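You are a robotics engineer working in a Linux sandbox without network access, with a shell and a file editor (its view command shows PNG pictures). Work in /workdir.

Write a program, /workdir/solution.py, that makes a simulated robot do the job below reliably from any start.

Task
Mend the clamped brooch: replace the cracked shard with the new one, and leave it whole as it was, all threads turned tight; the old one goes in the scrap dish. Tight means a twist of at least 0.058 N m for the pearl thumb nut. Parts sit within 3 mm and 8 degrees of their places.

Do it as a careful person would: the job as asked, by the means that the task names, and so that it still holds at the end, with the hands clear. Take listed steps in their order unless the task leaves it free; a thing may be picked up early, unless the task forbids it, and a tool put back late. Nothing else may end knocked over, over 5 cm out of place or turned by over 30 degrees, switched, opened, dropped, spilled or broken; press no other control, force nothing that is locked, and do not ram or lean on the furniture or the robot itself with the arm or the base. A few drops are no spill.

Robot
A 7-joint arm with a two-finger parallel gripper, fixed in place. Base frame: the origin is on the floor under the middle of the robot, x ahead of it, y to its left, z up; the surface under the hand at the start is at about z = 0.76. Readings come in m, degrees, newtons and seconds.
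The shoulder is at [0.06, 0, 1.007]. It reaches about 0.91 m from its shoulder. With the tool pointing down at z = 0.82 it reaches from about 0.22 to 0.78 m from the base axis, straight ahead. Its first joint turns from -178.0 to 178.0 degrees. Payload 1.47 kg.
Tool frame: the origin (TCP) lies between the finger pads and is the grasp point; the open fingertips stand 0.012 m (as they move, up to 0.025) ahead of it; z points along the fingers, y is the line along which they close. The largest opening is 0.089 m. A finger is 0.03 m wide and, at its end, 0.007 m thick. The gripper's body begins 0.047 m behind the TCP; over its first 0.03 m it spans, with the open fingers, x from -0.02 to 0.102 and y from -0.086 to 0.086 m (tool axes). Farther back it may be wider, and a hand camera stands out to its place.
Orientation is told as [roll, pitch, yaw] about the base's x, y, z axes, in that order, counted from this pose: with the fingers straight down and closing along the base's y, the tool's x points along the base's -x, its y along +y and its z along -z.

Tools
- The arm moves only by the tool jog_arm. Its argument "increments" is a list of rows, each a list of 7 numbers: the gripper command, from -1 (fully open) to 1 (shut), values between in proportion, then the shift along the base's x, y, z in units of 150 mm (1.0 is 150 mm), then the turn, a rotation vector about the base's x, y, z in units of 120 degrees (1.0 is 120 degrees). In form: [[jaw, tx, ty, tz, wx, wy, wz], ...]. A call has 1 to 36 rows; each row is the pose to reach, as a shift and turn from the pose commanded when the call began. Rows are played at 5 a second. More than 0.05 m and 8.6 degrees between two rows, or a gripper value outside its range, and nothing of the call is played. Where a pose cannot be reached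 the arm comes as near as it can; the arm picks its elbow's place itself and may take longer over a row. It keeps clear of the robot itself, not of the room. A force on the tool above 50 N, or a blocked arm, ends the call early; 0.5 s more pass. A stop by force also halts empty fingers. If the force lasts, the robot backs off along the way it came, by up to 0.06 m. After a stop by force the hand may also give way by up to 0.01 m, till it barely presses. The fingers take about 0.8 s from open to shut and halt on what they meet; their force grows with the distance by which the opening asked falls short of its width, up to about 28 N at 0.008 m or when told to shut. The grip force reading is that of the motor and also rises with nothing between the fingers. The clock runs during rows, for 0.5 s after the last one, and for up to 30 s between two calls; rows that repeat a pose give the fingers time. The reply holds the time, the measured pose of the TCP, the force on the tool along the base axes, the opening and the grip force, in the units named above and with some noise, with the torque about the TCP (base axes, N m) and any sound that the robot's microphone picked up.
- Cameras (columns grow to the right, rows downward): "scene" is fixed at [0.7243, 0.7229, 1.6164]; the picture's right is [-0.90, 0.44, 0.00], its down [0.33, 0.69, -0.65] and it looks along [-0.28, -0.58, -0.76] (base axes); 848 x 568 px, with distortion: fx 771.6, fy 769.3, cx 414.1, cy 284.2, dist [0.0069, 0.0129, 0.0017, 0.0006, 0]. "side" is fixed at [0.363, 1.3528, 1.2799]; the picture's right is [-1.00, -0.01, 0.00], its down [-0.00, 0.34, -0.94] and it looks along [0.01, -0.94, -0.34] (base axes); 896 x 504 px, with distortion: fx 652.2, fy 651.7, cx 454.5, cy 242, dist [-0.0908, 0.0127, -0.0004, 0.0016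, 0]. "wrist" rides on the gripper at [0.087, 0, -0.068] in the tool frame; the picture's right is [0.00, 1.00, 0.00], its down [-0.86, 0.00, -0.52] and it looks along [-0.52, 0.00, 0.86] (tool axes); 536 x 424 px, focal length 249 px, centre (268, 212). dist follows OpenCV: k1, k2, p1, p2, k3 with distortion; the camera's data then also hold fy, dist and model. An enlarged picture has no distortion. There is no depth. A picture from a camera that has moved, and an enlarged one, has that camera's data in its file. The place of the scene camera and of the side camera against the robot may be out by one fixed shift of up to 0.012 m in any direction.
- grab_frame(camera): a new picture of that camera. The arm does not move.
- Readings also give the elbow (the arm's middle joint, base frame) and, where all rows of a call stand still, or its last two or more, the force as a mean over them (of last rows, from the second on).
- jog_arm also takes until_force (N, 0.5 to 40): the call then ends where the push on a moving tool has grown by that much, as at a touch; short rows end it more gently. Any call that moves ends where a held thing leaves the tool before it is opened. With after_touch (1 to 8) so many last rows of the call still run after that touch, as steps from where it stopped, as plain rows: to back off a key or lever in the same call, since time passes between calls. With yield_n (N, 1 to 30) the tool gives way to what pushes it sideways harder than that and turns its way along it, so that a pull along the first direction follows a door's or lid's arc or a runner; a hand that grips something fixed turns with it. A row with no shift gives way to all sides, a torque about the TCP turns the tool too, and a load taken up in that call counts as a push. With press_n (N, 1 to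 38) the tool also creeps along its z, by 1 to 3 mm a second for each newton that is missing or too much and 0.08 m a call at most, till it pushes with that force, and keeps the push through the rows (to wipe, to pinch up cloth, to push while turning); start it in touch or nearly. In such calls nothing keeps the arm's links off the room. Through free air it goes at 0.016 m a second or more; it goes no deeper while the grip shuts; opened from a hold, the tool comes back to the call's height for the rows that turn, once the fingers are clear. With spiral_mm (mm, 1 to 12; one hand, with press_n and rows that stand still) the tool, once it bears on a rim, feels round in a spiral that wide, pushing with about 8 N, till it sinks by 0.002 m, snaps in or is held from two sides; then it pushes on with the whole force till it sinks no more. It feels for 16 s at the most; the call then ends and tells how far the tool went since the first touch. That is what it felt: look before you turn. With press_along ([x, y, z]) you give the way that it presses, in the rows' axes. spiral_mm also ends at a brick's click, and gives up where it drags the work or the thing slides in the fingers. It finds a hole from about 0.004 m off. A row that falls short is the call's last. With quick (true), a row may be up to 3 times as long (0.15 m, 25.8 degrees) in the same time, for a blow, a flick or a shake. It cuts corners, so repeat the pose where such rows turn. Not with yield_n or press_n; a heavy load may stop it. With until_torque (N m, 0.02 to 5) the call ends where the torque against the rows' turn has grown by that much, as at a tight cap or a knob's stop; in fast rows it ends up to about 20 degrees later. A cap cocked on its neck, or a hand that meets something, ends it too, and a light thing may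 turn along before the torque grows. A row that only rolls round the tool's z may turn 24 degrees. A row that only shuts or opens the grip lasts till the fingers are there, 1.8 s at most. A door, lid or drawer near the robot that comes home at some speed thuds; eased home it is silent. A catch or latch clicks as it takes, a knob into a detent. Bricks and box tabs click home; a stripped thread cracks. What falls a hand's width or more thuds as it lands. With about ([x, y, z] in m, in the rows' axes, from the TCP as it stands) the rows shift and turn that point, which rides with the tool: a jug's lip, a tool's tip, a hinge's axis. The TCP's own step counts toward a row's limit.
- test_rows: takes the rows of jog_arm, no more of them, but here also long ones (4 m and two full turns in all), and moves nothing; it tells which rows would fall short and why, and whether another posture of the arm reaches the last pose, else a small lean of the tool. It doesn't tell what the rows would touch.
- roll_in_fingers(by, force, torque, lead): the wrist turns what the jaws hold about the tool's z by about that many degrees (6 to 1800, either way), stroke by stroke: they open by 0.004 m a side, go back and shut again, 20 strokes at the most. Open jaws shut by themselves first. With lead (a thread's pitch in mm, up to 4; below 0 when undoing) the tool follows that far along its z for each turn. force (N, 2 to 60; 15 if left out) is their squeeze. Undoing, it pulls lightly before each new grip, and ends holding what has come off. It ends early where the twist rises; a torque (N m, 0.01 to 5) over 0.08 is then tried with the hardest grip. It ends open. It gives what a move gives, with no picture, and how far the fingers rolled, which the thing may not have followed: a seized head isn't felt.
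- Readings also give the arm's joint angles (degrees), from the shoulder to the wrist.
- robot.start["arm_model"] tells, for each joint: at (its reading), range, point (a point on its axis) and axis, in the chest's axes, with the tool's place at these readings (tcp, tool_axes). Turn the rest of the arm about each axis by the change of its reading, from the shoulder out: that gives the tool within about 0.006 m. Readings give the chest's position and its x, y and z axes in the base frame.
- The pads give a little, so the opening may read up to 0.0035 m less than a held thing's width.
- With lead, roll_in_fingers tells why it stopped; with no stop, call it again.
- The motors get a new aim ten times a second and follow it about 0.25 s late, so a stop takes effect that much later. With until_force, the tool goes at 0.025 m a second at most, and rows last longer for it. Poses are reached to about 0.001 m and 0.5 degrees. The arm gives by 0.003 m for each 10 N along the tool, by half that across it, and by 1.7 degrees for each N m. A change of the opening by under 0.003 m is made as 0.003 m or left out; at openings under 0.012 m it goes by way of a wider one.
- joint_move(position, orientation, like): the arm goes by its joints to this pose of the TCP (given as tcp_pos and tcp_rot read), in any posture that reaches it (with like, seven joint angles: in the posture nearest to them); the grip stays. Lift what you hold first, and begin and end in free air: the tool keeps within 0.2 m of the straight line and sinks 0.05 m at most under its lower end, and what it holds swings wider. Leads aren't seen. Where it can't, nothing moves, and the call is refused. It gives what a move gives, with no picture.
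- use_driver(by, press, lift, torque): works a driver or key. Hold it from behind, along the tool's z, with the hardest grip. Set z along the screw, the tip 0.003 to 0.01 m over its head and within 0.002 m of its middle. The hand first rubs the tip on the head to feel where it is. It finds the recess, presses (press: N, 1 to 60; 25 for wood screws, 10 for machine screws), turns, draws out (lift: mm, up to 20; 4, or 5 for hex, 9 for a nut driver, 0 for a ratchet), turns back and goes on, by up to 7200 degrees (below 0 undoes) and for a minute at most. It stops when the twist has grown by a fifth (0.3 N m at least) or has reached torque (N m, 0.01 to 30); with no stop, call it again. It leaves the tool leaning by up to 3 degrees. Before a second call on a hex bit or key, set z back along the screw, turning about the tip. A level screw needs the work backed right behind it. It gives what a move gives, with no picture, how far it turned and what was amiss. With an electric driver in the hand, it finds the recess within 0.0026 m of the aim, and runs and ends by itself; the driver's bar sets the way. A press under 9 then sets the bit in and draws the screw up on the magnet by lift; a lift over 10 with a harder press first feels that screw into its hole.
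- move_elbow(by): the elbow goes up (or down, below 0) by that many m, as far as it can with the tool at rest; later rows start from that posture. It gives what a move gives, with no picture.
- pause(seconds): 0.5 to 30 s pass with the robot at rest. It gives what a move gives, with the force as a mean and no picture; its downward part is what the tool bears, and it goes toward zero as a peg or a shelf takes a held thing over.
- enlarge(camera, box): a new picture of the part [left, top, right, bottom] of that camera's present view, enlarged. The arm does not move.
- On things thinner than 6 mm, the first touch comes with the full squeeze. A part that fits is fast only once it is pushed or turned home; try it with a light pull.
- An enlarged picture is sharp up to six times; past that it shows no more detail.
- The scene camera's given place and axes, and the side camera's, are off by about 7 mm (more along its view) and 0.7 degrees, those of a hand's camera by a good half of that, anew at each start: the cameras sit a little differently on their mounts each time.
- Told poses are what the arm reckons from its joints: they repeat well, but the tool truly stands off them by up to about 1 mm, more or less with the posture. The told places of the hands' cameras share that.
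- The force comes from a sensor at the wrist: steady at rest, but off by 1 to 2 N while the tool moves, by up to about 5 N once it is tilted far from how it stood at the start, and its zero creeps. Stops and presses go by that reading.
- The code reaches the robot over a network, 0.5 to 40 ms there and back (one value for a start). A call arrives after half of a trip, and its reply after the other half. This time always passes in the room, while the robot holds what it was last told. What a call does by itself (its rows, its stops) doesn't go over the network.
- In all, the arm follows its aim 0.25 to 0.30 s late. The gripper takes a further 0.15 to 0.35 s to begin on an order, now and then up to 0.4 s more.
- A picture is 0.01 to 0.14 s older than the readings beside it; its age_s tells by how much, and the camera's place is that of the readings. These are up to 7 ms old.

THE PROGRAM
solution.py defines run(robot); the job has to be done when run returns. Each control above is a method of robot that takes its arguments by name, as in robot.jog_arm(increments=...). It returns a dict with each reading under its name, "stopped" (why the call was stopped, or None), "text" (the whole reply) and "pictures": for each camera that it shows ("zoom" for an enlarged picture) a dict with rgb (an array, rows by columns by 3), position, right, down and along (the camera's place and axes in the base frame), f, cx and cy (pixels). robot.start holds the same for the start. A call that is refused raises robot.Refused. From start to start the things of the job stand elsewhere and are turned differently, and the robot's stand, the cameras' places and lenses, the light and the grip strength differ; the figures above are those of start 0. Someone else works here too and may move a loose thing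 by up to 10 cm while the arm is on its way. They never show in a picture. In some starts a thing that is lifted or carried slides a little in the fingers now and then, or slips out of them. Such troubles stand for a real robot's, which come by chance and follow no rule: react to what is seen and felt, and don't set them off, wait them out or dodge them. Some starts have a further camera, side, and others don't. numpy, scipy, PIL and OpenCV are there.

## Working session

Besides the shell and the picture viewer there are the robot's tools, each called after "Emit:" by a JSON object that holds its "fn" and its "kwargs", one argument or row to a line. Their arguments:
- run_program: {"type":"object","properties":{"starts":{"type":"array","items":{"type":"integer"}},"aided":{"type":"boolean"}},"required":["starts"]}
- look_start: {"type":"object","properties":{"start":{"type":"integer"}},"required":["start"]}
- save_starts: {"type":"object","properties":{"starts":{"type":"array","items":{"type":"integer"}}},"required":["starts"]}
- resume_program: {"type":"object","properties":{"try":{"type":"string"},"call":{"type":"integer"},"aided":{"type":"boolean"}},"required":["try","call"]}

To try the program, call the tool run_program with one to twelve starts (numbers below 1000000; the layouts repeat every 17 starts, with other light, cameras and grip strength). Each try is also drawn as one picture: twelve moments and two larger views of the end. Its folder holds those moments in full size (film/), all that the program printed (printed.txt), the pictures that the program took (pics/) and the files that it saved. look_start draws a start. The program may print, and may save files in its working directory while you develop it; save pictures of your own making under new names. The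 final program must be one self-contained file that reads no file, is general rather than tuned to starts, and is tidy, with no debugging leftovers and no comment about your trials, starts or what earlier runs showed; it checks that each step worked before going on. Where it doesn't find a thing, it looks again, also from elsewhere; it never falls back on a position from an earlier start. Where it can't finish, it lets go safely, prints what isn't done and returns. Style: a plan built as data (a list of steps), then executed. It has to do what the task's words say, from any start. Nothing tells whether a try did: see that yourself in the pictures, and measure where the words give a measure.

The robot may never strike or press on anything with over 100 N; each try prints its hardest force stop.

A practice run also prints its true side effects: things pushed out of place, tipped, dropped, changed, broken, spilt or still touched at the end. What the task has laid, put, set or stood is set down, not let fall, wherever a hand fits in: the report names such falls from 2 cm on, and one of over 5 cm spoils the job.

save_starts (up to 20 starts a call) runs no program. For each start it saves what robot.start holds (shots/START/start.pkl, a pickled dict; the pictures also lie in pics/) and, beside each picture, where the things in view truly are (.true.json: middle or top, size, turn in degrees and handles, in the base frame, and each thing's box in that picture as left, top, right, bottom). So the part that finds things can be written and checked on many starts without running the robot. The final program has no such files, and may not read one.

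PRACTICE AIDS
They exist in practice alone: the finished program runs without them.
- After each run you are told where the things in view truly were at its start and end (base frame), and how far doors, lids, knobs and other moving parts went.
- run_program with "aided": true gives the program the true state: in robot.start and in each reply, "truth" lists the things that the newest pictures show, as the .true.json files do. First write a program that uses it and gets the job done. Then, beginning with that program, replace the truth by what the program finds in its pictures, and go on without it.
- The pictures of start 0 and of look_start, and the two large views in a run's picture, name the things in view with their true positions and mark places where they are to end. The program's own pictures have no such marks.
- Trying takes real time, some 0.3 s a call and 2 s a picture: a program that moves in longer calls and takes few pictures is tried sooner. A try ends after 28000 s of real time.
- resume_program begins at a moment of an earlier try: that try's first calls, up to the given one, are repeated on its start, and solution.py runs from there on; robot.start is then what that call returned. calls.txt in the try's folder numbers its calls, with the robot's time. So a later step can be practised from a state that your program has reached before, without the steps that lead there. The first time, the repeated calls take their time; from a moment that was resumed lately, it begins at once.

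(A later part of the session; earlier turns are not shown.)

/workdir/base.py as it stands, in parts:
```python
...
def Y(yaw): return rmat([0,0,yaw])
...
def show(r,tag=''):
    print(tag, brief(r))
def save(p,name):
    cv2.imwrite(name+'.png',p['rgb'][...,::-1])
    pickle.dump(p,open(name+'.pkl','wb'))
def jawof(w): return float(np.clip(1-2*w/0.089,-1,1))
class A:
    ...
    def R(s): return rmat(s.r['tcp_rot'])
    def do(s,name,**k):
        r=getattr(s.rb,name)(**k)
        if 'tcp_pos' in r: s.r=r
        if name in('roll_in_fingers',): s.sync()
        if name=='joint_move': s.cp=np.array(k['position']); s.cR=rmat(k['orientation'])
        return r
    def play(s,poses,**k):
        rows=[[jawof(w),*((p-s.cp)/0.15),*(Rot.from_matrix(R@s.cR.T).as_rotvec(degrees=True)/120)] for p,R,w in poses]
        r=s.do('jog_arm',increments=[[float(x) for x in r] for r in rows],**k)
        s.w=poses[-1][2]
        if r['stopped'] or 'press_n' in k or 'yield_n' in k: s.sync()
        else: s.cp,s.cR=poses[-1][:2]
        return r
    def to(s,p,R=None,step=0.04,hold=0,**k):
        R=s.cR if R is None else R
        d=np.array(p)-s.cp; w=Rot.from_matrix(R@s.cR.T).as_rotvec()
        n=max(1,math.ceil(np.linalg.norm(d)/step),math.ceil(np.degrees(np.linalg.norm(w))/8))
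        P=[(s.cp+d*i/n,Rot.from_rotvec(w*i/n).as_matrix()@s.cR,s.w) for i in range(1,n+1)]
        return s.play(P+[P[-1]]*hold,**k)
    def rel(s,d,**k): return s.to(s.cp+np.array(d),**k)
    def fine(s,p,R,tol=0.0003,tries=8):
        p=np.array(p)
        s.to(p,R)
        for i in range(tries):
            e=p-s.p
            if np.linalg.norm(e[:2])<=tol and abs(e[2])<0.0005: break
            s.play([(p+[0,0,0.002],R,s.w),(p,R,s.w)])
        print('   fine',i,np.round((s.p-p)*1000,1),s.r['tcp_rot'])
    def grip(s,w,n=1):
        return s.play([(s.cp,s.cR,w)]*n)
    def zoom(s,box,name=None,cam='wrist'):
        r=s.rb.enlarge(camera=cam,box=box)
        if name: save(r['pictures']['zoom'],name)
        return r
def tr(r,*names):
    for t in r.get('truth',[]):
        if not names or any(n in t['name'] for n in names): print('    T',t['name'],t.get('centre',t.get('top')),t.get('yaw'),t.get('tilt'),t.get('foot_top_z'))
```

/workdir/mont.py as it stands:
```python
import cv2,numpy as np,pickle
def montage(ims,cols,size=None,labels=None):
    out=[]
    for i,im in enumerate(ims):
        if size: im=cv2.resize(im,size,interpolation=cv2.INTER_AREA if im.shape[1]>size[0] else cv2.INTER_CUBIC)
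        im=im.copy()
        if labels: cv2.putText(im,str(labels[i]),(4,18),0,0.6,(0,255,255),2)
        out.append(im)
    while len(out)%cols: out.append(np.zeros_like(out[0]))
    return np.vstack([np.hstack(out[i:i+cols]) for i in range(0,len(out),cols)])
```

```bash
cd /workdir; tail -6 runs/008_start0/calls.txt; cat > ex1.py <<'E'
def run(robot):
    a=A(robot,0.021)
    nut=np.array([0.45,0.383,0.]); off=0.008
    def pose(yaw,z,w): R=Y(yaw); return (nut+off*R[:,0]+[0,0,z],R,w)
    z=0.806+0.0253+0.0034
    a.do('joint_move',position=list(pose(-130,0.87,0)[0]),orientation=[0,0,-130])
    a.fine(*pose(-130,z,0)[:2])
    pitch=0.0007
    for i in range(30):
        dz=pitch*80/360
        r=a.play([pose(-130,z,0)]+[pose(-130+8*k,z+dz*k/10,0) for k in range(1,11)])
        z+=dz
        f0=r['force'];t0=r['wrist_torque'];w=r['width']
        r=a.play([pose(-50,z+0.002,0)]*3)
        print(i,f0,t0,w,'pull',r['mean force'],round(r['tcp_pos'][2]-z,4),r['time'],r['stopped'])
        off_=r['mean force'][2]>-1.0
        if i%3==0 or off_:
            r2=robot.grab_frame(camera='wrist'); 
            for t in r2['truth']:
                if 'nut' in t['name'] and t['centre'][1]>0.37: print('   ',t['centre'],t['yaw'],t['foot_top_z'])
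        if off_: break
        a.play([pose(-50,z,0),pose(-50,z,0.021)]+[pose(-50-8*k,z,0.021) for k in range(1,11)])
    a.zoom([200,150,336,280],'n0')
    show(a.rel([0,0,0.02],step=0.002,until_force=8))
    tr(a.zoom([200,150,336,280],'n1'),'nut')
    a.to([0.45,0.383,0.86],Y(-90))
    tr(a.zoom([200,150,336,280],'n2'),'nut')
E
cat base.py ex1.py > solution.py
```

```text
76 177.8 s jog_arm
77 177.9 s grab_frame
78 181.1 s jog_arm
79 181.1 s enlarge
80 183.9 s jog_arm
81 183.9 s enlarge
```

Emit:
{"fn": "resume_program", "kwargs": {
  "try": "008_start0",
  "call": 80,
  "aided": true
}}

```text
start 0: the program ran to its end; ended at 233 s after 27 calls; force stops 0; side effects: sb nut0 is still touched; picture: runs/009_start0/film.png
truly, at the start (base frame, m): new shard middle [0.352, 0.211, 0.774], turned -79.0 degrees; jewelled spoon middle [0.45, 0.335, 0.798], turned -90.0 degrees; leaf spray middle [0.45, 0.363, 0.806], turned -90.0 degrees; pearl thumb nut middle [0.45, 0.383, 0.811], turned -90.0 degrees; pearl thumb nut middle [0.45, 0.343, 0.811], turned -90.0 degrees; cracked shard middle [0.45, 0.363, 0.793], turned -90.0 degrees; scrap dish top [0.341, 0.446, 0.764], turned -87.0 degrees; wood blank middle [0.55, 0.1, 0.763], turned -87.0 degrees; shard rest middle [0.352, 0.211, 0.765], turned -83.0 degrees; wood blank middle [0.55, 0.21, 0.763], turned -94.0 degrees; sponge middle [0.65, 0.12, 0.776]
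truly, at the end (base frame, m): new shard middle [0.352, 0.211, 0.774], turned -79.0 degrees; jewelled spoon middle [0.45, 0.335, 0.798], turned -90.0 degrees; leaf spray middle [0.45, 0.363, 0.806], turned -90.0 degrees; pearl thumb nut middle [0.45, 0.375, 0.839], turned -49.0 degrees; pearl thumb nut middle [0.45, 0.343, 0.811], turned -90.0 degrees; cracked shard middle [0.45, 0.363, 0.793], turned -90.0 degrees; scrap dish top [0.341, 0.446, 0.764], turned -87.0 degrees; scrap dish middle [0.341, 0.446, 0.768], turned -87.0 degrees; polishing cloth middle [0.61, 0.44, 0.761], its own corners [[0.532, 0.503, 0.761], [0.546, 0.365, 0.761], [0.684, 0.381, 0.761], [0.668, 0.518, 0.761]], 96% lying open; shard rest middle [0.352, 0.211, 0.765], turned -83.0 degrees; wood blank middle [0.55, 0.21, 0.763], turned -94.0 degrees; pliers middle [0.748, 0.418, 0.768], turned -85.0 degrees; wood blank middle [0.55, 0.1, 0.763], turned -87.0 degrees; sponge middle [0.65, 0.12, 0.776]; glue brush middle [0.735, 0.18, 0.765], turned -82.0 degrees; dial middle [0.85, 0.47, 0.808], turned to 0.0 degrees (shut 0.0, open 355.0)
truly, parts that move: dial turns from 0 (shut) to 355 (open) degrees: 0 at the start, 0 to 0 on the way, 0 at the end
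   fine 0 [-0.  -0.2  0.2] [0.0, 0.1, -130.0]
0 [-1.2, 1.0, 0.1] [-0.03, 0.03, 0.0] 0.0147 pull [0.75, 2.03, -4.57] -0.0003 189.8 None
    [0.45, 0.383, 0.814] -48.0 [0.806, 0.822]
1 [-0.6, -0.3, 0.3] [-0.03, -0.02, -0.01] 0.0147 pull [1.23, 1.2, -4.48] -0.0002 197.6 None
2 [-0.4, -0.8, 0.4] [-0.04, -0.02, -0.01] 0.0147 pull [1.17, 1.09, -4.28] 0.0001 205.3 None
3 [0.1, 1.3, 0.5] [-0.06, 0.06, 0.01] 0.0147 pull [1.29, 1.67, -3.86] 0.0001 213.1 None
    [0.45, 0.383, 0.815] -168.0 [0.807, 0.823]
4 [0.1, 0.3, 0.1] [-0.05, 0.07, -0.01] 0.0147 pull [1.43, 1.54, -3.95] 0.0003 221.0 None
5 [-0.4, 0.5, 0.3] [-0.07, 0.0, -0.01] 0.0147 pull [0.09, 0.23, 0.03] 0.0024 228.8 None
    [0.45, 0.383, 0.817] -9.0 [0.809, 0.825]
 time: 231.6 | pos: [0.4446, 0.3888, 0.8583] | rot: [0.3, -0.1, -50.0] | force: [0.1, 0.2, 0.1] | tq: [-0.04, 0.01, -0.01] | width: 0.0147 | ff: 27.5
    T pearl thumb nut [0.45, 0.382, 0.837] -9.0 0 [0.829, 0.845]
    T pearl thumb nut [0.45, 0.343, 0.811] -90.0 0 [0.803, 0.819]
    T pearl thumb nut [0.45, 0.375, 0.839] -49.0 0 [0.831, 0.847]
    T pearl thumb nut [0.45, 0.343, 0.811] -90.0 0 [0.803, 0.819]
```

```bash
cd /workdir; tail -3 runs/009_start0/calls.txt; cat > ex1.py <<'E'
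def zoomat(a,P,half,name):
    R=a.R; C=a.p+R@[0.087,0,-0.068]; d=R.T@(np.array(P)-C)
    z=d@[-0.517,0,0.856]; u=268+249*d[1]/z; v=212+249*(d@[-0.856,0,-0.517])/z
    h=half*249/z
    return a.zoom([int(max(0,u-h*1.264)),int(max(0,v-h)),int(min(536,u+h*1.264)),int(min(424,v+h))],name)
def setdown(a,xy,ztop,zlow,w,f=2):
    a.to([xy[0],xy[1],a.cp[2]]); a.to([xy[0],xy[1],ztop])
    show(a.to([xy[0],xy[1],zlow],step=0.001,until_force=f),'set')
    a.grip(w); a.rel([0,0,0.03])
def run(robot):
    a=A(robot,0.0)
    a.to([0.45,0.383,0.88],Y(-90))
    setdown(a,[0.52,0.33],0.795,0.78,0.025)
    a.rel([0,0,0.06])
    nut=np.array([0.45,0.343,0.]); off=-0.008
    def pose(yaw,z,w): R=Y(yaw); return (nut+off*R[:,0]+[0,0,z],R,w)
    z=0.806+0.0253
    a.to(*pose(-130,0.87,0)[:2]); a.grip(0.021)
    tr(zoomat(a,[0.45,0.383,0.805],0.015,'s0'),'nut')
    a.fine(*pose(-130,z,0)[:2])
    pitch=0.0007
    for i in range(32):
        dz=pitch*80/360
        rows=[[1,0,0,0,0,0,0]]+[[1,0,0,0,0,0,20*k/120] for k in range(1,5)]
        if i<26: rows+=[[jawof(0.021),0,0,0,0,0,80/120]]+[[jawof(0.021),0,0,0,0,0,20*k/120] for k in (3,2,1,0)]+[[jawof(0.021),0,0,dz/0.15,0,0,0]]
        ab=list(-off*a.cR[:,0])
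        r=a.do('jog_arm',increments=rows,about=ab)
        z+=dz
        if i<26:
            a.cp=a.cp+[0,0,dz]
            if i%5==0: show(r); tr(robot.grab_frame(camera='wrist'),'nut')
            continue
        a.cp,a.cR=pose(-50,z-dz,0)[:2]
        r=a.play([pose(-50,z+0.002,0)]*3)
        print(i,'pull',r['mean force'],round(r['tcp_pos'][2]-z,4),r['time'],r['stopped'])
        if r['mean force'][2]>-1.0: break
        a.play([pose(-50,z,0),pose(-50,z,0.021)]+[pose(-50-8*k,z,0.021) for k in range(1,11)])
    a.rel([0,0,0.04],step=0.005)
    a.to(a.cp,Y(-90))
    setdown(a,[0.52,0.29],0.795,0.78,0.025)
    a.rel([0,0,0.06])
    a.to([0.45,0.363,0.86])
    tr(zoomat(a,[0.45,0.363,0.805],0.03,'s1'),'nut','leaf')
E
cat base.py ex1.py > solution.py
```

```text
105 231.7 s enlarge
106 233.4 s jog_arm
107 233.4 s enlarge
```

Emit:
{"fn": "resume_program", "kwargs": {
  "try": "009_start0",
  "call": 105,
  "aided": true
}}

```text
start 0: the program crashed; ended at 253 s after 20 calls; force stops 0; side effects: none; picture: runs/010_start0/film.png
truly, at the start (base frame, m): new shard middle [0.352, 0.211, 0.774], turned -79.0 degrees; jewelled spoon middle [0.45, 0.335, 0.798], turned -90.0 degrees; leaf spray middle [0.45, 0.363, 0.806], turned -90.0 degrees; pearl thumb nut middle [0.45, 0.383, 0.811], turned -90.0 degrees; pearl thumb nut middle [0.45, 0.343, 0.811], turned -90.0 degrees; cracked shard middle [0.45, 0.363, 0.793], turned -90.0 degrees; scrap dish top [0.341, 0.446, 0.764], turned -87.0 degrees; wood blank middle [0.55, 0.1, 0.763], turned -87.0 degrees; shard rest middle [0.352, 0.211, 0.765], turned -83.0 degrees; wood blank middle [0.55, 0.21, 0.763], turned -94.0 degrees; sponge middle [0.65, 0.12, 0.776]
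truly, at the end (base frame, m): new shard middle [0.352, 0.211, 0.774], turned -79.0 degrees; jewelled spoon middle [0.45, 0.335, 0.798], turned -90.0 degrees; leaf spray middle [0.45, 0.363, 0.806], turned -90.0 degrees; pearl thumb nut middle [0.52, 0.322, 0.768], turned -49.0 degrees; pearl thumb nut middle [0.45, 0.343, 0.811], turned -90.0 degrees; cracked shard middle [0.45, 0.363, 0.793], turned -90.0 degrees; scrap dish top [0.341, 0.446, 0.764], turned -87.0 degrees; scrap dish middle [0.341, 0.446, 0.768], turned -87.0 degrees; shard rest middle [0.352, 0.211, 0.765], turned -83.0 degrees; wood blank middle [0.55, 0.21, 0.763], turned -94.0 degrees; polishing cloth middle [0.61, 0.44, 0.761], its own corners [[0.532, 0.503, 0.761], [0.546, 0.365, 0.761], [0.684, 0.381, 0.761], [0.668, 0.518, 0.761]], 96% lying open; wood blank middle [0.55, 0.1, 0.763], turned -87.0 degrees; sponge middle [0.65, 0.12, 0.776]; pliers middle [0.748, 0.418, 0.768], turned -85.0 degrees; glue brush middle [0.735, 0.18, 0.765], turned -82.0 degrees; magnifying glass middle [0.84, 0.23, 0.769], turned -86.0 degrees
truly, parts that move: dial turns from 0 (shut) to 355 (open) degrees: 0 at the start, 0 to 0 on the way, 0 at the end
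set time: 238.2 | pos: [0.5198, 0.3305, 0.7891] | rot: [-0.2, 0.1, -89.8] | force: [-0.2, 0.5, 0.3] | tq: [-0.09, -0.04, -0.01] | width: 0.0147 | ff: 28.3 | stopped in row 9: touch
    T pearl thumb nut [0.52, 0.322, 0.768] -49.0 0 [0.76, 0.776]
   fine 7 [ 0.  -0.4 -0.5] [-0.2, 0.2, -130.2]
Traceback (most recent call last):
  File "solution.py", line 86, in run
    r=a.do('jog_arm',increments=rows,about=ab)
  File "solution.py", line 24, in do
    r=getattr(s.rb,name)(**k)
Refused: row 2 steps farther than a row can; nothing moved
```

```bash
cd /workdir; sed -i "s/r=a.do('jog_arm',increments=rows,about=ab)/r=a.do('jog_arm',increments=rows,about=ab,quick=True)/" ex1.py; cat base.py ex1.py > solution.py
```

```text
(no output)
```

Emit:
{"fn": "resume_program", "kwargs": {
  "try": "009_start0",
  "call": 105,
  "aided": true
}}

```text
start 0: the program ran to its end; ended at 366 s after 61 calls; force stops 0; side effects: none; picture: runs/011_start0/film.png
truly, at the start (base frame, m): new shard middle [0.352, 0.211, 0.774], turned -79.0 degrees; jewelled spoon middle [0.45, 0.335, 0.798], turned -90.0 degrees; leaf spray middle [0.45, 0.363, 0.806], turned -90.0 degrees; pearl thumb nut middle [0.45, 0.383, 0.811], turned -90.0 degrees; pearl thumb nut middle [0.45, 0.343, 0.811], turned -90.0 degrees; cracked shard middle [0.45, 0.363, 0.793], turned -90.0 degrees; scrap dish top [0.341, 0.446, 0.764], turned -87.0 degrees; wood blank middle [0.55, 0.1, 0.763], turned -87.0 degrees; shard rest middle [0.352, 0.211, 0.765], turned -83.0 degrees; wood blank middle [0.55, 0.21, 0.763], turned -94.0 degrees; sponge middle [0.65, 0.12, 0.776]
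truly, at the end (base frame, m): new shard middle [0.352, 0.211, 0.774], turned -79.0 degrees; jewelled spoon middle [0.45, 0.335, 0.798], turned -90.0 degrees; leaf spray middle [0.45, 0.363, 0.806], turned -90.0 degrees; pearl thumb nut middle [0.52, 0.322, 0.768], turned -49.0 degrees; pearl thumb nut middle [0.52, 0.298, 0.768], turned -60.0 degrees; cracked shard middle [0.45, 0.363, 0.793], turned -90.0 degrees; scrap dish top [0.341, 0.446, 0.764], turned -87.0 degrees; scrap dish middle [0.341, 0.446, 0.768], turned -87.0 degrees; polishing cloth middle [0.61, 0.44, 0.761], its own corners [[0.532, 0.503, 0.761], [0.546, 0.365, 0.761], [0.684, 0.381, 0.761], [0.668, 0.518, 0.761]], 96% lying open; shard rest middle [0.352, 0.211, 0.765], turned -83.0 degrees; wood blank middle [0.55, 0.21, 0.763], turned -94.0 degrees; wood blank middle [0.55, 0.1, 0.763], turned -87.0 degrees; pliers middle [0.748, 0.418, 0.768], turned -85.0 degrees; sponge middle [0.65, 0.12, 0.776]; glue brush middle [0.735, 0.18, 0.765], turned -82.0 degrees; dial middle [0.85, 0.47, 0.808], turned to 0.0 degrees (shut 0.0, open 355.0)
truly, parts that move: dial turns from 0 (shut) to 355 (open) degrees: 0 at the start, 0 to 0 on the way, 0 at the end
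time: 238.2 | pos: [0.5202, 0.3303, 0.7888] | rot: [-0.2, 0.1, -90.0] | force: [-0.3, 0.3, 0.5] | tq: [-0.07, -0.05, -0.01] | width: 0.0147 | ff: 27.4 | stopped in row 9: touch
    T pearl thumb nut [0.52, 0.322, 0.768] -49.0 0 [0.76, 0.776]
    T pearl thumb nut [0.45, 0.343, 0.811] -90.0 0 [0.803, 0.819]
   fine 3 [0.1 0.2 0. ] [-0.1, 0.0, -129.8]
 time: 251.5 | pos: [0.4446, 0.3367, 0.8314] | rot: [0.0, 0.1, -130.0] | force: [-0.1, 0.4, 0.0] | tq: [-0.05, -0.02, 0.0] | width: 0.0208 | ff: 0.0
    T pearl thumb nut [0.52, 0.322, 0.768] -49.0 0 [0.76, 0.776]
    T pearl thumb nut [0.45, 0.343, 0.811] -12.0 0 [0.803, 0.819]
 time: 269.5 | pos: [0.4447, 0.3372, 0.8323] | rot: [-0.1, 0.1, -130.0] | force: [-0.2, 0.0, -0.1] | tq: [0.0, -0.03, 0.0] | width: 0.0208 | ff: 0.0
    T pearl thumb nut [0.52, 0.322, 0.768] -49.0 0 [0.76, 0.776]
    T pearl thumb nut [0.45, 0.343, 0.812] 26.0 0 [0.804, 0.82]
 time: 288.0 | pos: [0.4451, 0.3369, 0.834] | rot: [-0.2, 0.2, -130.1] | force: [-0.4, 0.3, -0.2] | tq: [-0.05, -0.06, 0.0] | width: 0.0208 | ff: 0.0
    T pearl thumb nut [0.52, 0.322, 0.768] -49.0 0 [0.76, 0.776]
    T pearl thumb nut [0.45, 0.343, 0.812] 66.0 0 [0.804, 0.82]
 time: 306.1 | pos: [0.4452, 0.3364, 0.8345] | rot: [-0.2, 0.2, -130.0] | force: [-0.4, 0.3, -0.1] | tq: [-0.04, -0.06, 0.0] | width: 0.0208 | ff: 0.1
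    T pearl thumb nut [0.52, 0.322, 0.768] -49.0 0 [0.76, 0.776]
    T pearl thumb nut [0.45, 0.343, 0.813] 104.0 0 [0.805, 0.821]
 time: 324.4 | pos: [0.4447, 0.3375, 0.8358] | rot: [-0.3, 0.0, -129.9] | force: [-0.1, 0.1, 0.1] | tq: [-0.01, -0.02, -0.01] | width: 0.0208 | ff: 0.1
    T pearl thumb nut [0.52, 0.322, 0.768] -49.0 0 [0.76, 0.776]
    T pearl thumb nut [0.45, 0.343, 0.814] 143.0 0 [0.806, 0.822]
 time: 342.4 | pos: [0.4452, 0.3372, 0.8369] | rot: [-0.2, 0.0, -130.0] | force: [-0.2, 0.1, 0.1] | tq: [0.0, -0.03, -0.01] | width: 0.0208 | ff: 0.1
    T pearl thumb nut [0.52, 0.322, 0.768] -49.0 0 [0.76, 0.776]
    T pearl thumb nut [0.45, 0.343, 0.815] 179.0 0 [0.807, 0.823]
26 pull [0.82, 1.47, -4.79] 0.0013 345.8 None
27 pull [-0.08, -0.03, -0.02] 0.0033 352.5 None
set time: 361.2 | pos: [0.5198, 0.2902, 0.7901] | rot: [0.1, -0.1, -89.9] | force: [-0.2, 0.2, -0.1] | tq: [-0.03, -0.03, -0.01] | width: 0.0147 | ff: 28.0 | stopped in row 9: touch
    T leaf spray [0.45, 0.363, 0.806] -90.0 0 [0.8, 0.813]
    T pearl thumb nut [0.52, 0.322, 0.768] -49.0 0 [0.76, 0.776]
    T pearl thumb nut [0.52, 0.298, 0.768] -60.0 0 [0.76, 0.776]
```

```bash
cd /workdir; d=$(ls -d runs/* | tail -1); head -5 $d/printed.txt; tail -2 $d/calls.txt; python3 -c "
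from mont import *
import glob
f=sorted(glob.glob('$d/s?.png'))
cv2.imwrite('v/a.png',montage([cv2.imread(x) for x in f],2,(804,636)))
"
```

```text
set time: 238.2 | pos: [0.5202, 0.3303, 0.7888] | rot: [-0.2, 0.1, -90.0] | force: [-0.3, 0.3, 0.5] | tq: [-0.07, -0.05, -0.01] | width: 0.0147 | ff: 27.4 | stopped in row 9: touch
    T pearl thumb nut [0.52, 0.322, 0.768] -49.0 0 [0.76, 0.776]
    T pearl thumb nut [0.45, 0.343, 0.811] -90.0 0 [0.803, 0.819]
   fine 3 [0.1 0.2 0. ] [-0.1, 0.0, -129.8]
 time: 251.5 | pos: [0.4446, 0.3367, 0.8314] | rot: [0.0, 0.1, -130.0] | force: [-0.1, 0.4, 0.0] | tq: [-0.05, -0.02, 0.0] | width: 0.0208 | ff: 0.0
165 365.5 s jog_arm
166 365.5 s enlarge
```

View /workdir/v/a.png

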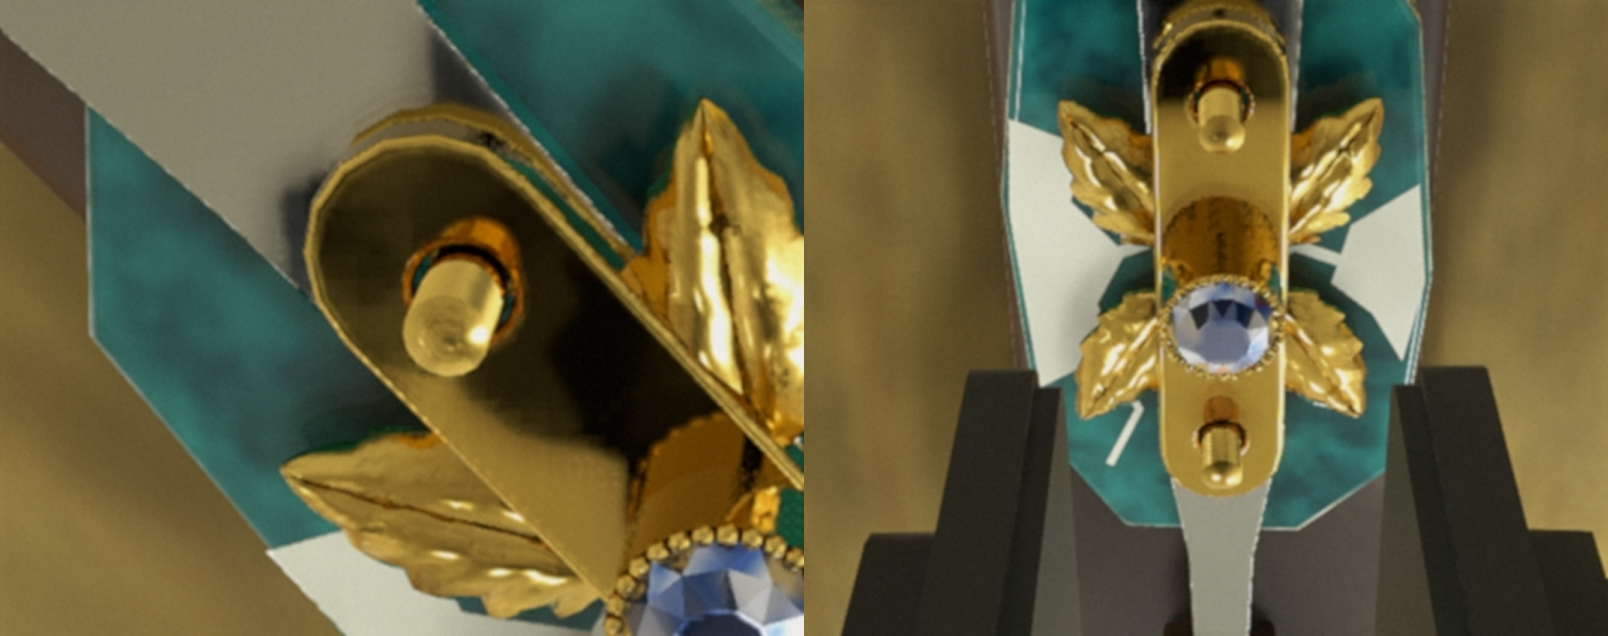

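```bash
cd /workdir; python3 - <<'E'
s=open('ex1.py').read()
h=s[:s.index('def run')]
open('base.py','a').write(h)
E
cat > ex1.py <<'E'
import time
def run(robot):
    t0=time.time()
    a=A(robot,0.025)
    c=np.array([0.45,0.363])
    a.grip(0.02)
    a.fine([*c,0.834],Y(-90))
    show(a.rel([0,0,-0.008],step=0.001,until_force=2),'leaf touch')
    a.rel([0,0,0.001])
    show(a.grip(0),'grip')
    show(a.rel([0,0,0.015],step=0.002),'lift')
    a.rel([0,0,0.03])
    print('t',time.time()-t0,a.r['time'])
    tr(zoomat(a,a.p+[0,0,-0.025],0.035,'p0'),'leaf')
    print('t',time.time()-t0,a.r['time'])
    setdown(a,[0.36,0.12],0.795,0.78,0.025)
    tr(zoomat(a,[0.36,0.12,0.763],0.035,'p1'),'leaf')
    a.rel([0,0,0.05])
    a.to([0.45,0.31,0.86])
    tr(zoomat(a,[0.45,0.335,0.80],0.09,'p2'),'spoon')
    a.grip(0.02)
    a.fine([0.45,0.307,0.793+0.0253],Y(-90))
    show(a.grip(0),'grip')
    show(a.rel([0,0,0.02],step=0.002),'lift')
    a.rel([0,0,0.03])
    tr(zoomat(a,a.p+[0,0.03,-0.02],0.06,'p3'),'spoon')
    setdown(a,[0.44,0.10],0.795,0.775,0.02)
    a.rel([0,0,0.03])
    tr(zoomat(a,[0.44,0.128,0.763],0.09,'p4'),'spoon')
    a.rel([0,0,0.03])
    a.to([0.45,0.363,0.86]); a.grip(0.06)
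    tr(zoomat(a,[0.45,0.363,0.80],0.04,'p5'),'crack')
    a.fine([0.45,0.363,0.787+0.0235],Y(-90))
    show(a.grip(0),'grip')
    show(a.rel([0,0,0.026],step=0.002),'lift')
    a.rel([0,0,0.03])
    tr(zoomat(a,a.p+[0,0.0,-0.02],0.04,'p6'),'crack')
    a.to([0.341,0.446,0.86])
    tr(zoomat(a,[0.341,0.446,0.764],0.06,'p7'),'crack')
    setdown(a,[0.341,0.446],0.80,0.775,0.05)
    a.rel([0,0,0.03])
    tr(zoomat(a,[0.341,0.446,0.764],0.06,'p8'),'crack')
    a.to([0.45,0.363,0.86]); a.grip(0.06)
    tr(zoomat(a,[0.45,0.363,0.80],0.04,'p9'),'crack')
    print('t',time.time()-t0,a.r['time'])
E
cat base.py ex1.py > solution.py
```

```text
(no output)
```

Emit:
{"fn": "resume_program", "kwargs": {
  "try": "011_start0",
  "call": 165,
  "aided": true
}}

```text
start 0: the program ran to its end; ended at 433 s after 60 calls; force stops 0; side effects: none; picture: runs/012_start0/film.png
truly, at the start (base frame, m): new shard middle [0.352, 0.211, 0.774], turned -79.0 degrees; jewelled spoon middle [0.45, 0.335, 0.798], turned -90.0 degrees; leaf spray middle [0.45, 0.363, 0.806], turned -90.0 degrees; pearl thumb nut middle [0.45, 0.383, 0.811], turned -90.0 degrees; pearl thumb nut middle [0.45, 0.343, 0.811], turned -90.0 degrees; cracked shard middle [0.45, 0.363, 0.793], turned -90.0 degrees; scrap dish top [0.341, 0.446, 0.764], turned -87.0 degrees; wood blank middle [0.55, 0.1, 0.763], turned -87.0 degrees; shard rest middle [0.352, 0.211, 0.765], turned -83.0 degrees; wood blank middle [0.55, 0.21, 0.763], turned -94.0 degrees; sponge middle [0.65, 0.12, 0.776]
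truly, at the end (base frame, m): new shard middle [0.352, 0.211, 0.774], turned -79.0 degrees; jewelled spoon middle [0.382, 0.259, 0.764], turned -61.0 degrees; leaf spray middle [0.36, 0.12, 0.766], turned -90.0 degrees; pearl thumb nut middle [0.52, 0.322, 0.768], turned -49.0 degrees; pearl thumb nut middle [0.52, 0.298, 0.768], turned -60.0 degrees; cracked shard middle [0.341, 0.446, 0.767], turned -92.0 degrees; scrap dish top [0.341, 0.446, 0.764], turned -88.0 degrees; scrap dish middle [0.341, 0.446, 0.768], turned -88.0 degrees; polishing cloth middle [0.61, 0.44, 0.761], its own corners [[0.532, 0.503, 0.761], [0.546, 0.365, 0.761], [0.684, 0.381, 0.761], [0.668, 0.518, 0.761]], 96% lying open; shard rest middle [0.352, 0.211, 0.765], turned -83.0 degrees; wood blank middle [0.55, 0.21, 0.763], turned -94.0 degrees; wood blank middle [0.55, 0.1, 0.763], turned -87.0 degrees; pliers middle [0.748, 0.418, 0.768], turned -85.0 degrees; sponge middle [0.65, 0.12, 0.776]; glue brush middle [0.735, 0.18, 0.765], turned -82.0 degrees; dial middle [0.85, 0.47, 0.808], turned to 0.0 degrees (shut 0.0, open 355.0)
truly, parts that move: dial turns from 0 (shut) to 355 (open) degrees: 0 at the start, 0 to 0 on the way, 0 at the end; cement box flap turns from 0 (shut) to 150 (open) degrees: -0 at the start, -0 to -0 on the way, -0 at the end
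th: 0.0199 | ff: 0.1 | stopped in row 9: touch
grip time: 373.2 | pos: [0.4503, 0.363, 0.8281] | rot: [-0.1, -0.1, -89.9] | force: [-0.3, -0.1, 0.2] | mean force: [-0.21, -0.12, 0.09] | tq: [0.02, -0.05, 0.0] | width: 0.012 | ff: 27.7
lift time: 375.4 | pos: [0.4504, 0.363, 0.8433] | rot: [-0.1, 0.0, -89.9] | force: [-0.1, 0.2, 0.0] | tq: [-0.03, -0.02, -0.01] | width: 0.012 | ff: 28.0
t 15.613659620285034 376.1
    T leaf spray [0.45, 0.363, 0.851] -90.0 0 [0.845, 0.858]
t 16.730942010879517 376.1
set time: 381.7 | pos: [0.3598, 0.1205, 0.7887] | rot: [-0.1, 0.0, -89.9] | force: [-0.4, -0.2, 0.7] | tq: [0.03, -0.06, 0.0] | width: 0.012 | ff: 27.6 | stopped in row 9: touch
    T leaf spray [0.36, 0.12, 0.766] -90.0 0 [0.76, 0.773]
    T jewelled spoon [0.45, 0.335, 0.798] -90.0 0 [0.792, 0.804]
   fine 7 [1.5 1.1 5.9] [0.1, 0.2, -90.0]
grip time: 398.2 | pos: [0.4509, 0.3084, 0.8237] | rot: [0.0, 0.2, -90.1] | force: [-2.6, 0.1, 9.9] | mean force: [-2.16, -0.39, 10.87] | tq: [-0.15, 0.02, 0.07] | width: 0.0 | ff: 22.0
lift time: 399.6 | pos: [0.4494, 0.3067, 0.8259] | rot: [-0.2, 0.1, -90.3] | force: [-0.2, 0.3, 0.1] | tq: [-0.05, -0.04, -0.01] | width: 0.0 | ff: 22.7 | stopped in row 5: the held thing left the tool; the commanded pose is now the measured one
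    T jewelled spoon [0.45, 0.335, 0.798] -89.0 0 [0.792, 0.804]
set time: 406.3 | pos: [0.4404, 0.1001, 0.7844] | rot: [-0.2, 0.1, -90.3] | force: [0.0, 0.3, 0.5] | tq: [-0.03, -0.02, 0.0] | width: 0.0 | ff: 22.6 | stopped in row 13: touch
    T jewelled spoon [0.45, 0.335, 0.798] -89.0 0 [0.792, 0.804]
    T cracked shard [0.45, 0.363, 0.793] -90.0 0 [0.79, 0.797]
   fine 0 [0.2 0.1 0. ] [-0.2, 0.0, -90.3]
grip time: 416.3 | pos: [0.4497, 0.3631, 0.8102] | rot: [-0.2, 0.0, -90.0] | force: [-0.2, 0.3, 0.0] | mean force: [-0.23, 0.37, 0.03] | tq: [-0.05, -0.06, 0.0] | width: 0.0441 | ff: 27.8
lift time: 419.7 | pos: [0.4498, 0.3631, 0.836] | rot: [-0.2, 0.1, -90.0] | force: [-0.4, 0.4, -0.6] | tq: [-0.05, -0.07, -0.01] | width: 0.0441 | ff: 28.4
    T cracked shard [0.45, 0.363, 0.85] -90.0 0 [0.846, 0.853]
    T cracked shard [0.341, 0.446, 0.843] -90.0 0 [0.839, 0.846]
set time: 426.6 | pos: [0.3408, 0.4455, 0.792] | rot: [0.0, -0.1, -90.0] | force: [-0.4, 0.3, 0.6] | tq: [-0.04, -0.06, 0.0] | width: 0.0441 | ff: 28.1 | stopped in row 11: touch
    T cracked shard [0.341, 0.446, 0.767] -92.0 0 [0.764, 0.771]
    T cracked shard [0.341, 0.446, 0.767] -92.0 0 [0.764, 0.771]
t 107.16386771202087 432.7
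```

```bash
cd /workdir; d=$(ls -d runs/* | tail -1); head -7 $d/printed.txt; tail -2 $d/calls.txt; python3 -c "
from mont import *
import glob
f=sorted(glob.glob('$d/p?.png'))
cv2.imwrite('v/a.png',montage([cv2.imread(x) for x in f],4,(500,396)))
"
```

```text
   fine 1 [ 0.  -0.3 -0.5] [-0.2, -0.1, -89.9]
leaf touch time: 370.8 | pos: [0.4503, 0.3628, 0.8275] | rot: [-0.1, -0.1, -89.9] | force: [0.0, -0.1, 0.5] | tq: [0.04, -0.02, 0.0] | width: 0.0199 | ff: 0.1 | stopped in row 9: touch
grip time: 373.2 | pos: [0.4503, 0.363, 0.8281] | rot: [-0.1, -0.1, -89.9] | force: [-0.3, -0.1, 0.2] | mean force: [-0.21, -0.12, 0.09] | tq: [0.02, -0.05, 0.0] | width: 0.012 | ff: 27.7
lift time: 375.4 | pos: [0.4504, 0.363, 0.8433] | rot: [-0.1, 0.0, -89.9] | force: [-0.1, 0.2, 0.0] | tq: [-0.03, -0.02, -0.01] | width: 0.012 | ff: 28.0
t 15.613659620285034 376.1
    T leaf spray [0.45, 0.363, 0.851] -90.0 0 [0.845, 0.858]
t 16.730942010879517 376.1
224 432.7 s jog_arm
225 432.7 s enlarge
```

View /workdir/v/a.png

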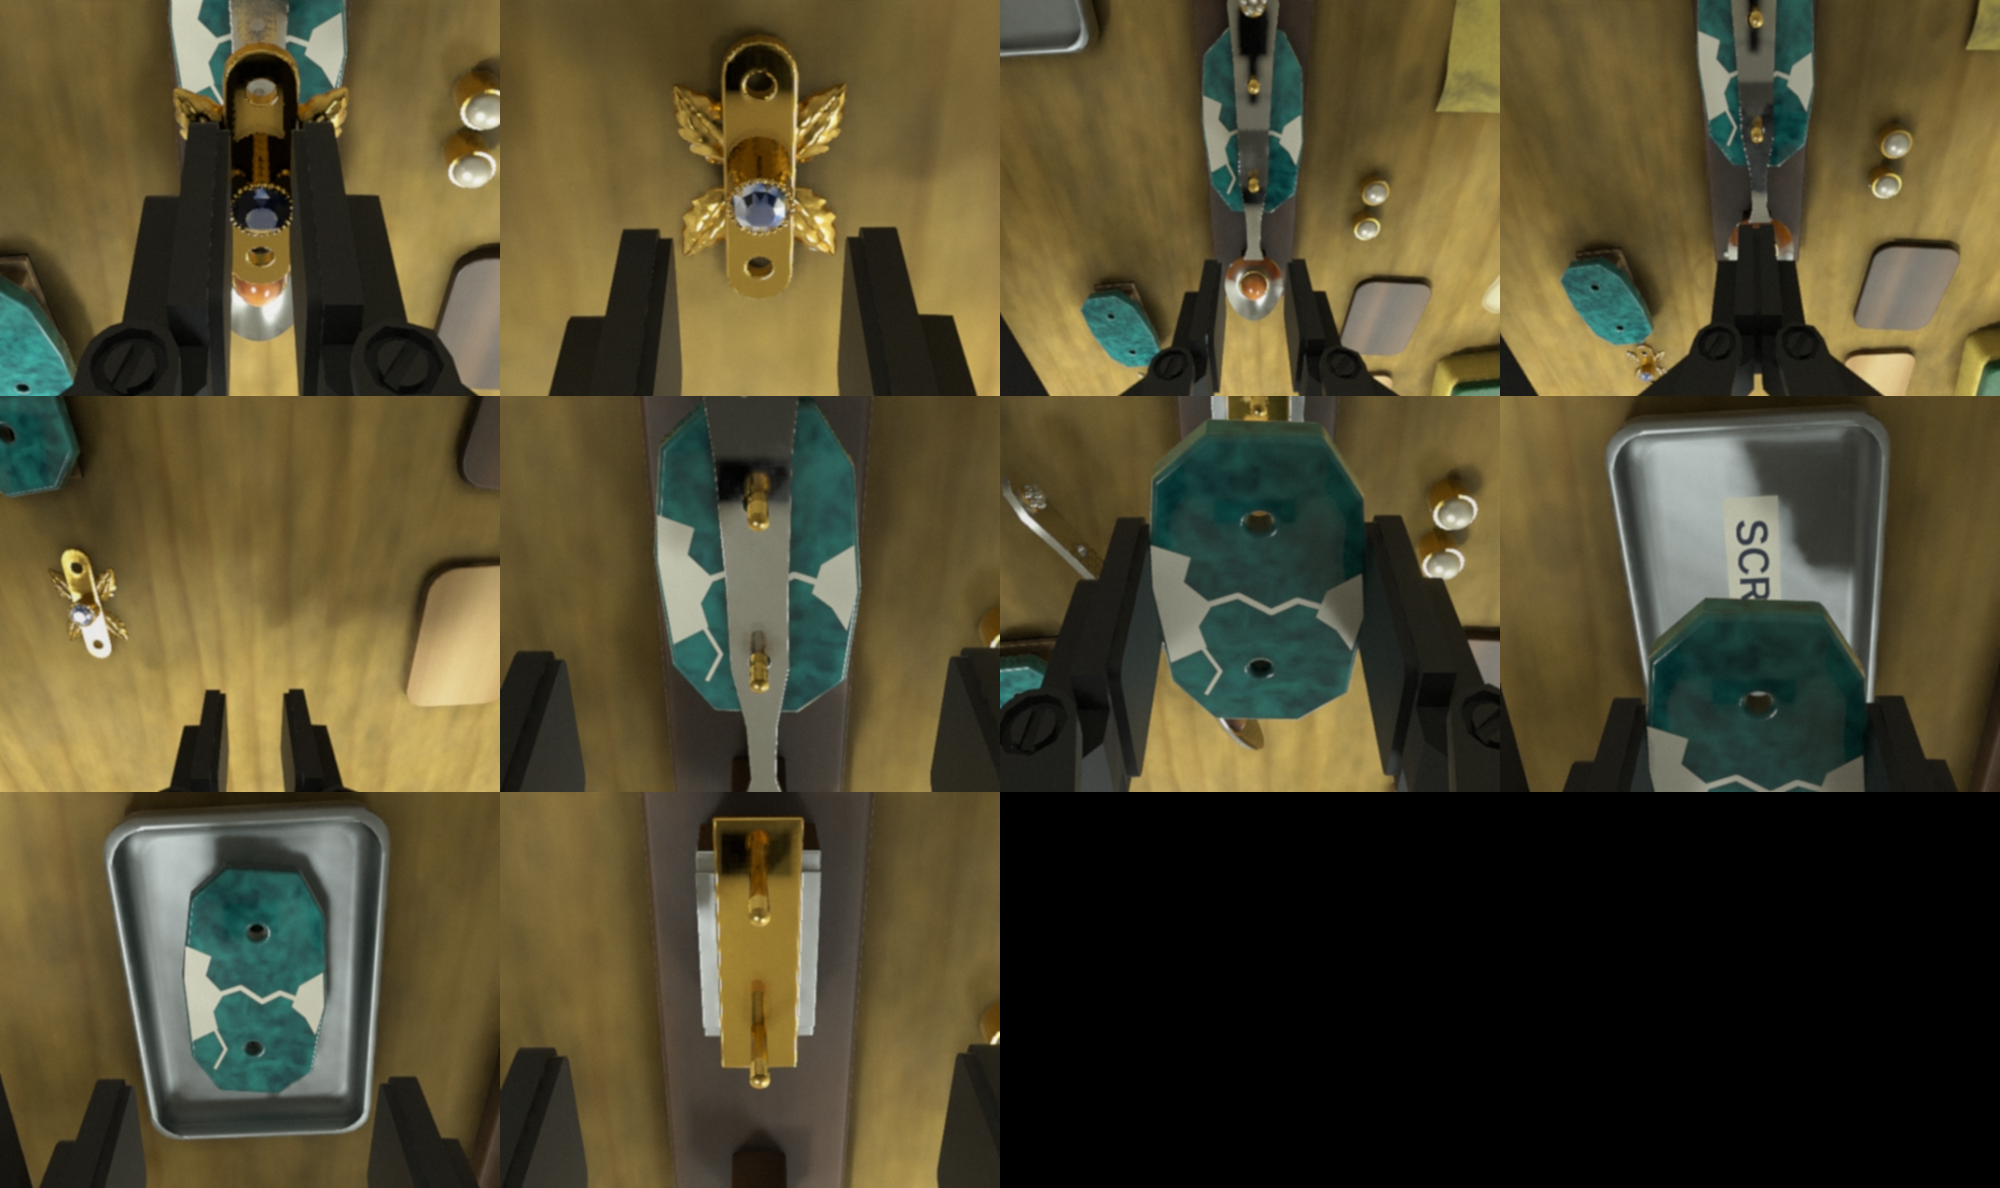

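```bash
cd /workdir
cat > ex1.py <<'E'
import time
def run(robot):
    t0=time.time(); print(time.strftime('%X'))
    a=A(robot)
    T={t['name']:t for t in robot.start['truth']}
    c=np.array(T['leaf spray']['centre']); y=T['leaf spray']['yaw']
    R=Y(y); U=R[:,0]; V=R[:,1]
    def P(u,v,z): return np.array([*(c+u*U+v*V)[:2],z])
    az=math.degrees(math.atan2(c[1],c[0]-0.06))
    r=a.do('joint_move',position=list(P(-0.03,-0.04,0.97)),orientation=[0,0,y],like=[az,20,0,100,0,60,0]); show(r); print(r['joint angles'])
    save(robot.grab_frame(camera='wrist')['pictures']['wrist'],'o0')
    for i,(u,v,z,dy) in enumerate([(0,0,0.89,-60),(0,0,0.89,60),(0,0,0.89,0),(0,0,0.85,0)]):
        a.to(P(u,v,z),Y(y+dy),hold=1)
        a.zoom([108,30,428,283],f'c{i}'); print(a.r['tcp_pos'],a.r['tcp_rot'],a.r['joint angles'])
    zoomat(a,P(0,0,0.81),0.04,'c4')
    n=np.array(T['new shard']['centre'])
    a.to([n[0],n[1],0.85],Y(T['new shard']['yaw']),hold=1)
    r=zoomat(a,n,0.05,'s0'); tr(r,'shard','dish')
    d=T['scrap dish']; n=np.array(d.get('top',d.get('centre')))
    a.to([n[0],n[1],0.88],Y(y),hold=1)
    save(robot.grab_frame(camera='wrist')['pictures']['wrist'],'d0')
    print('t',time.time()-t0,a.r['time'],time.strftime('%X'))
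E
cat base.py ex1.py > solution.py
```

```text
(no output)
```

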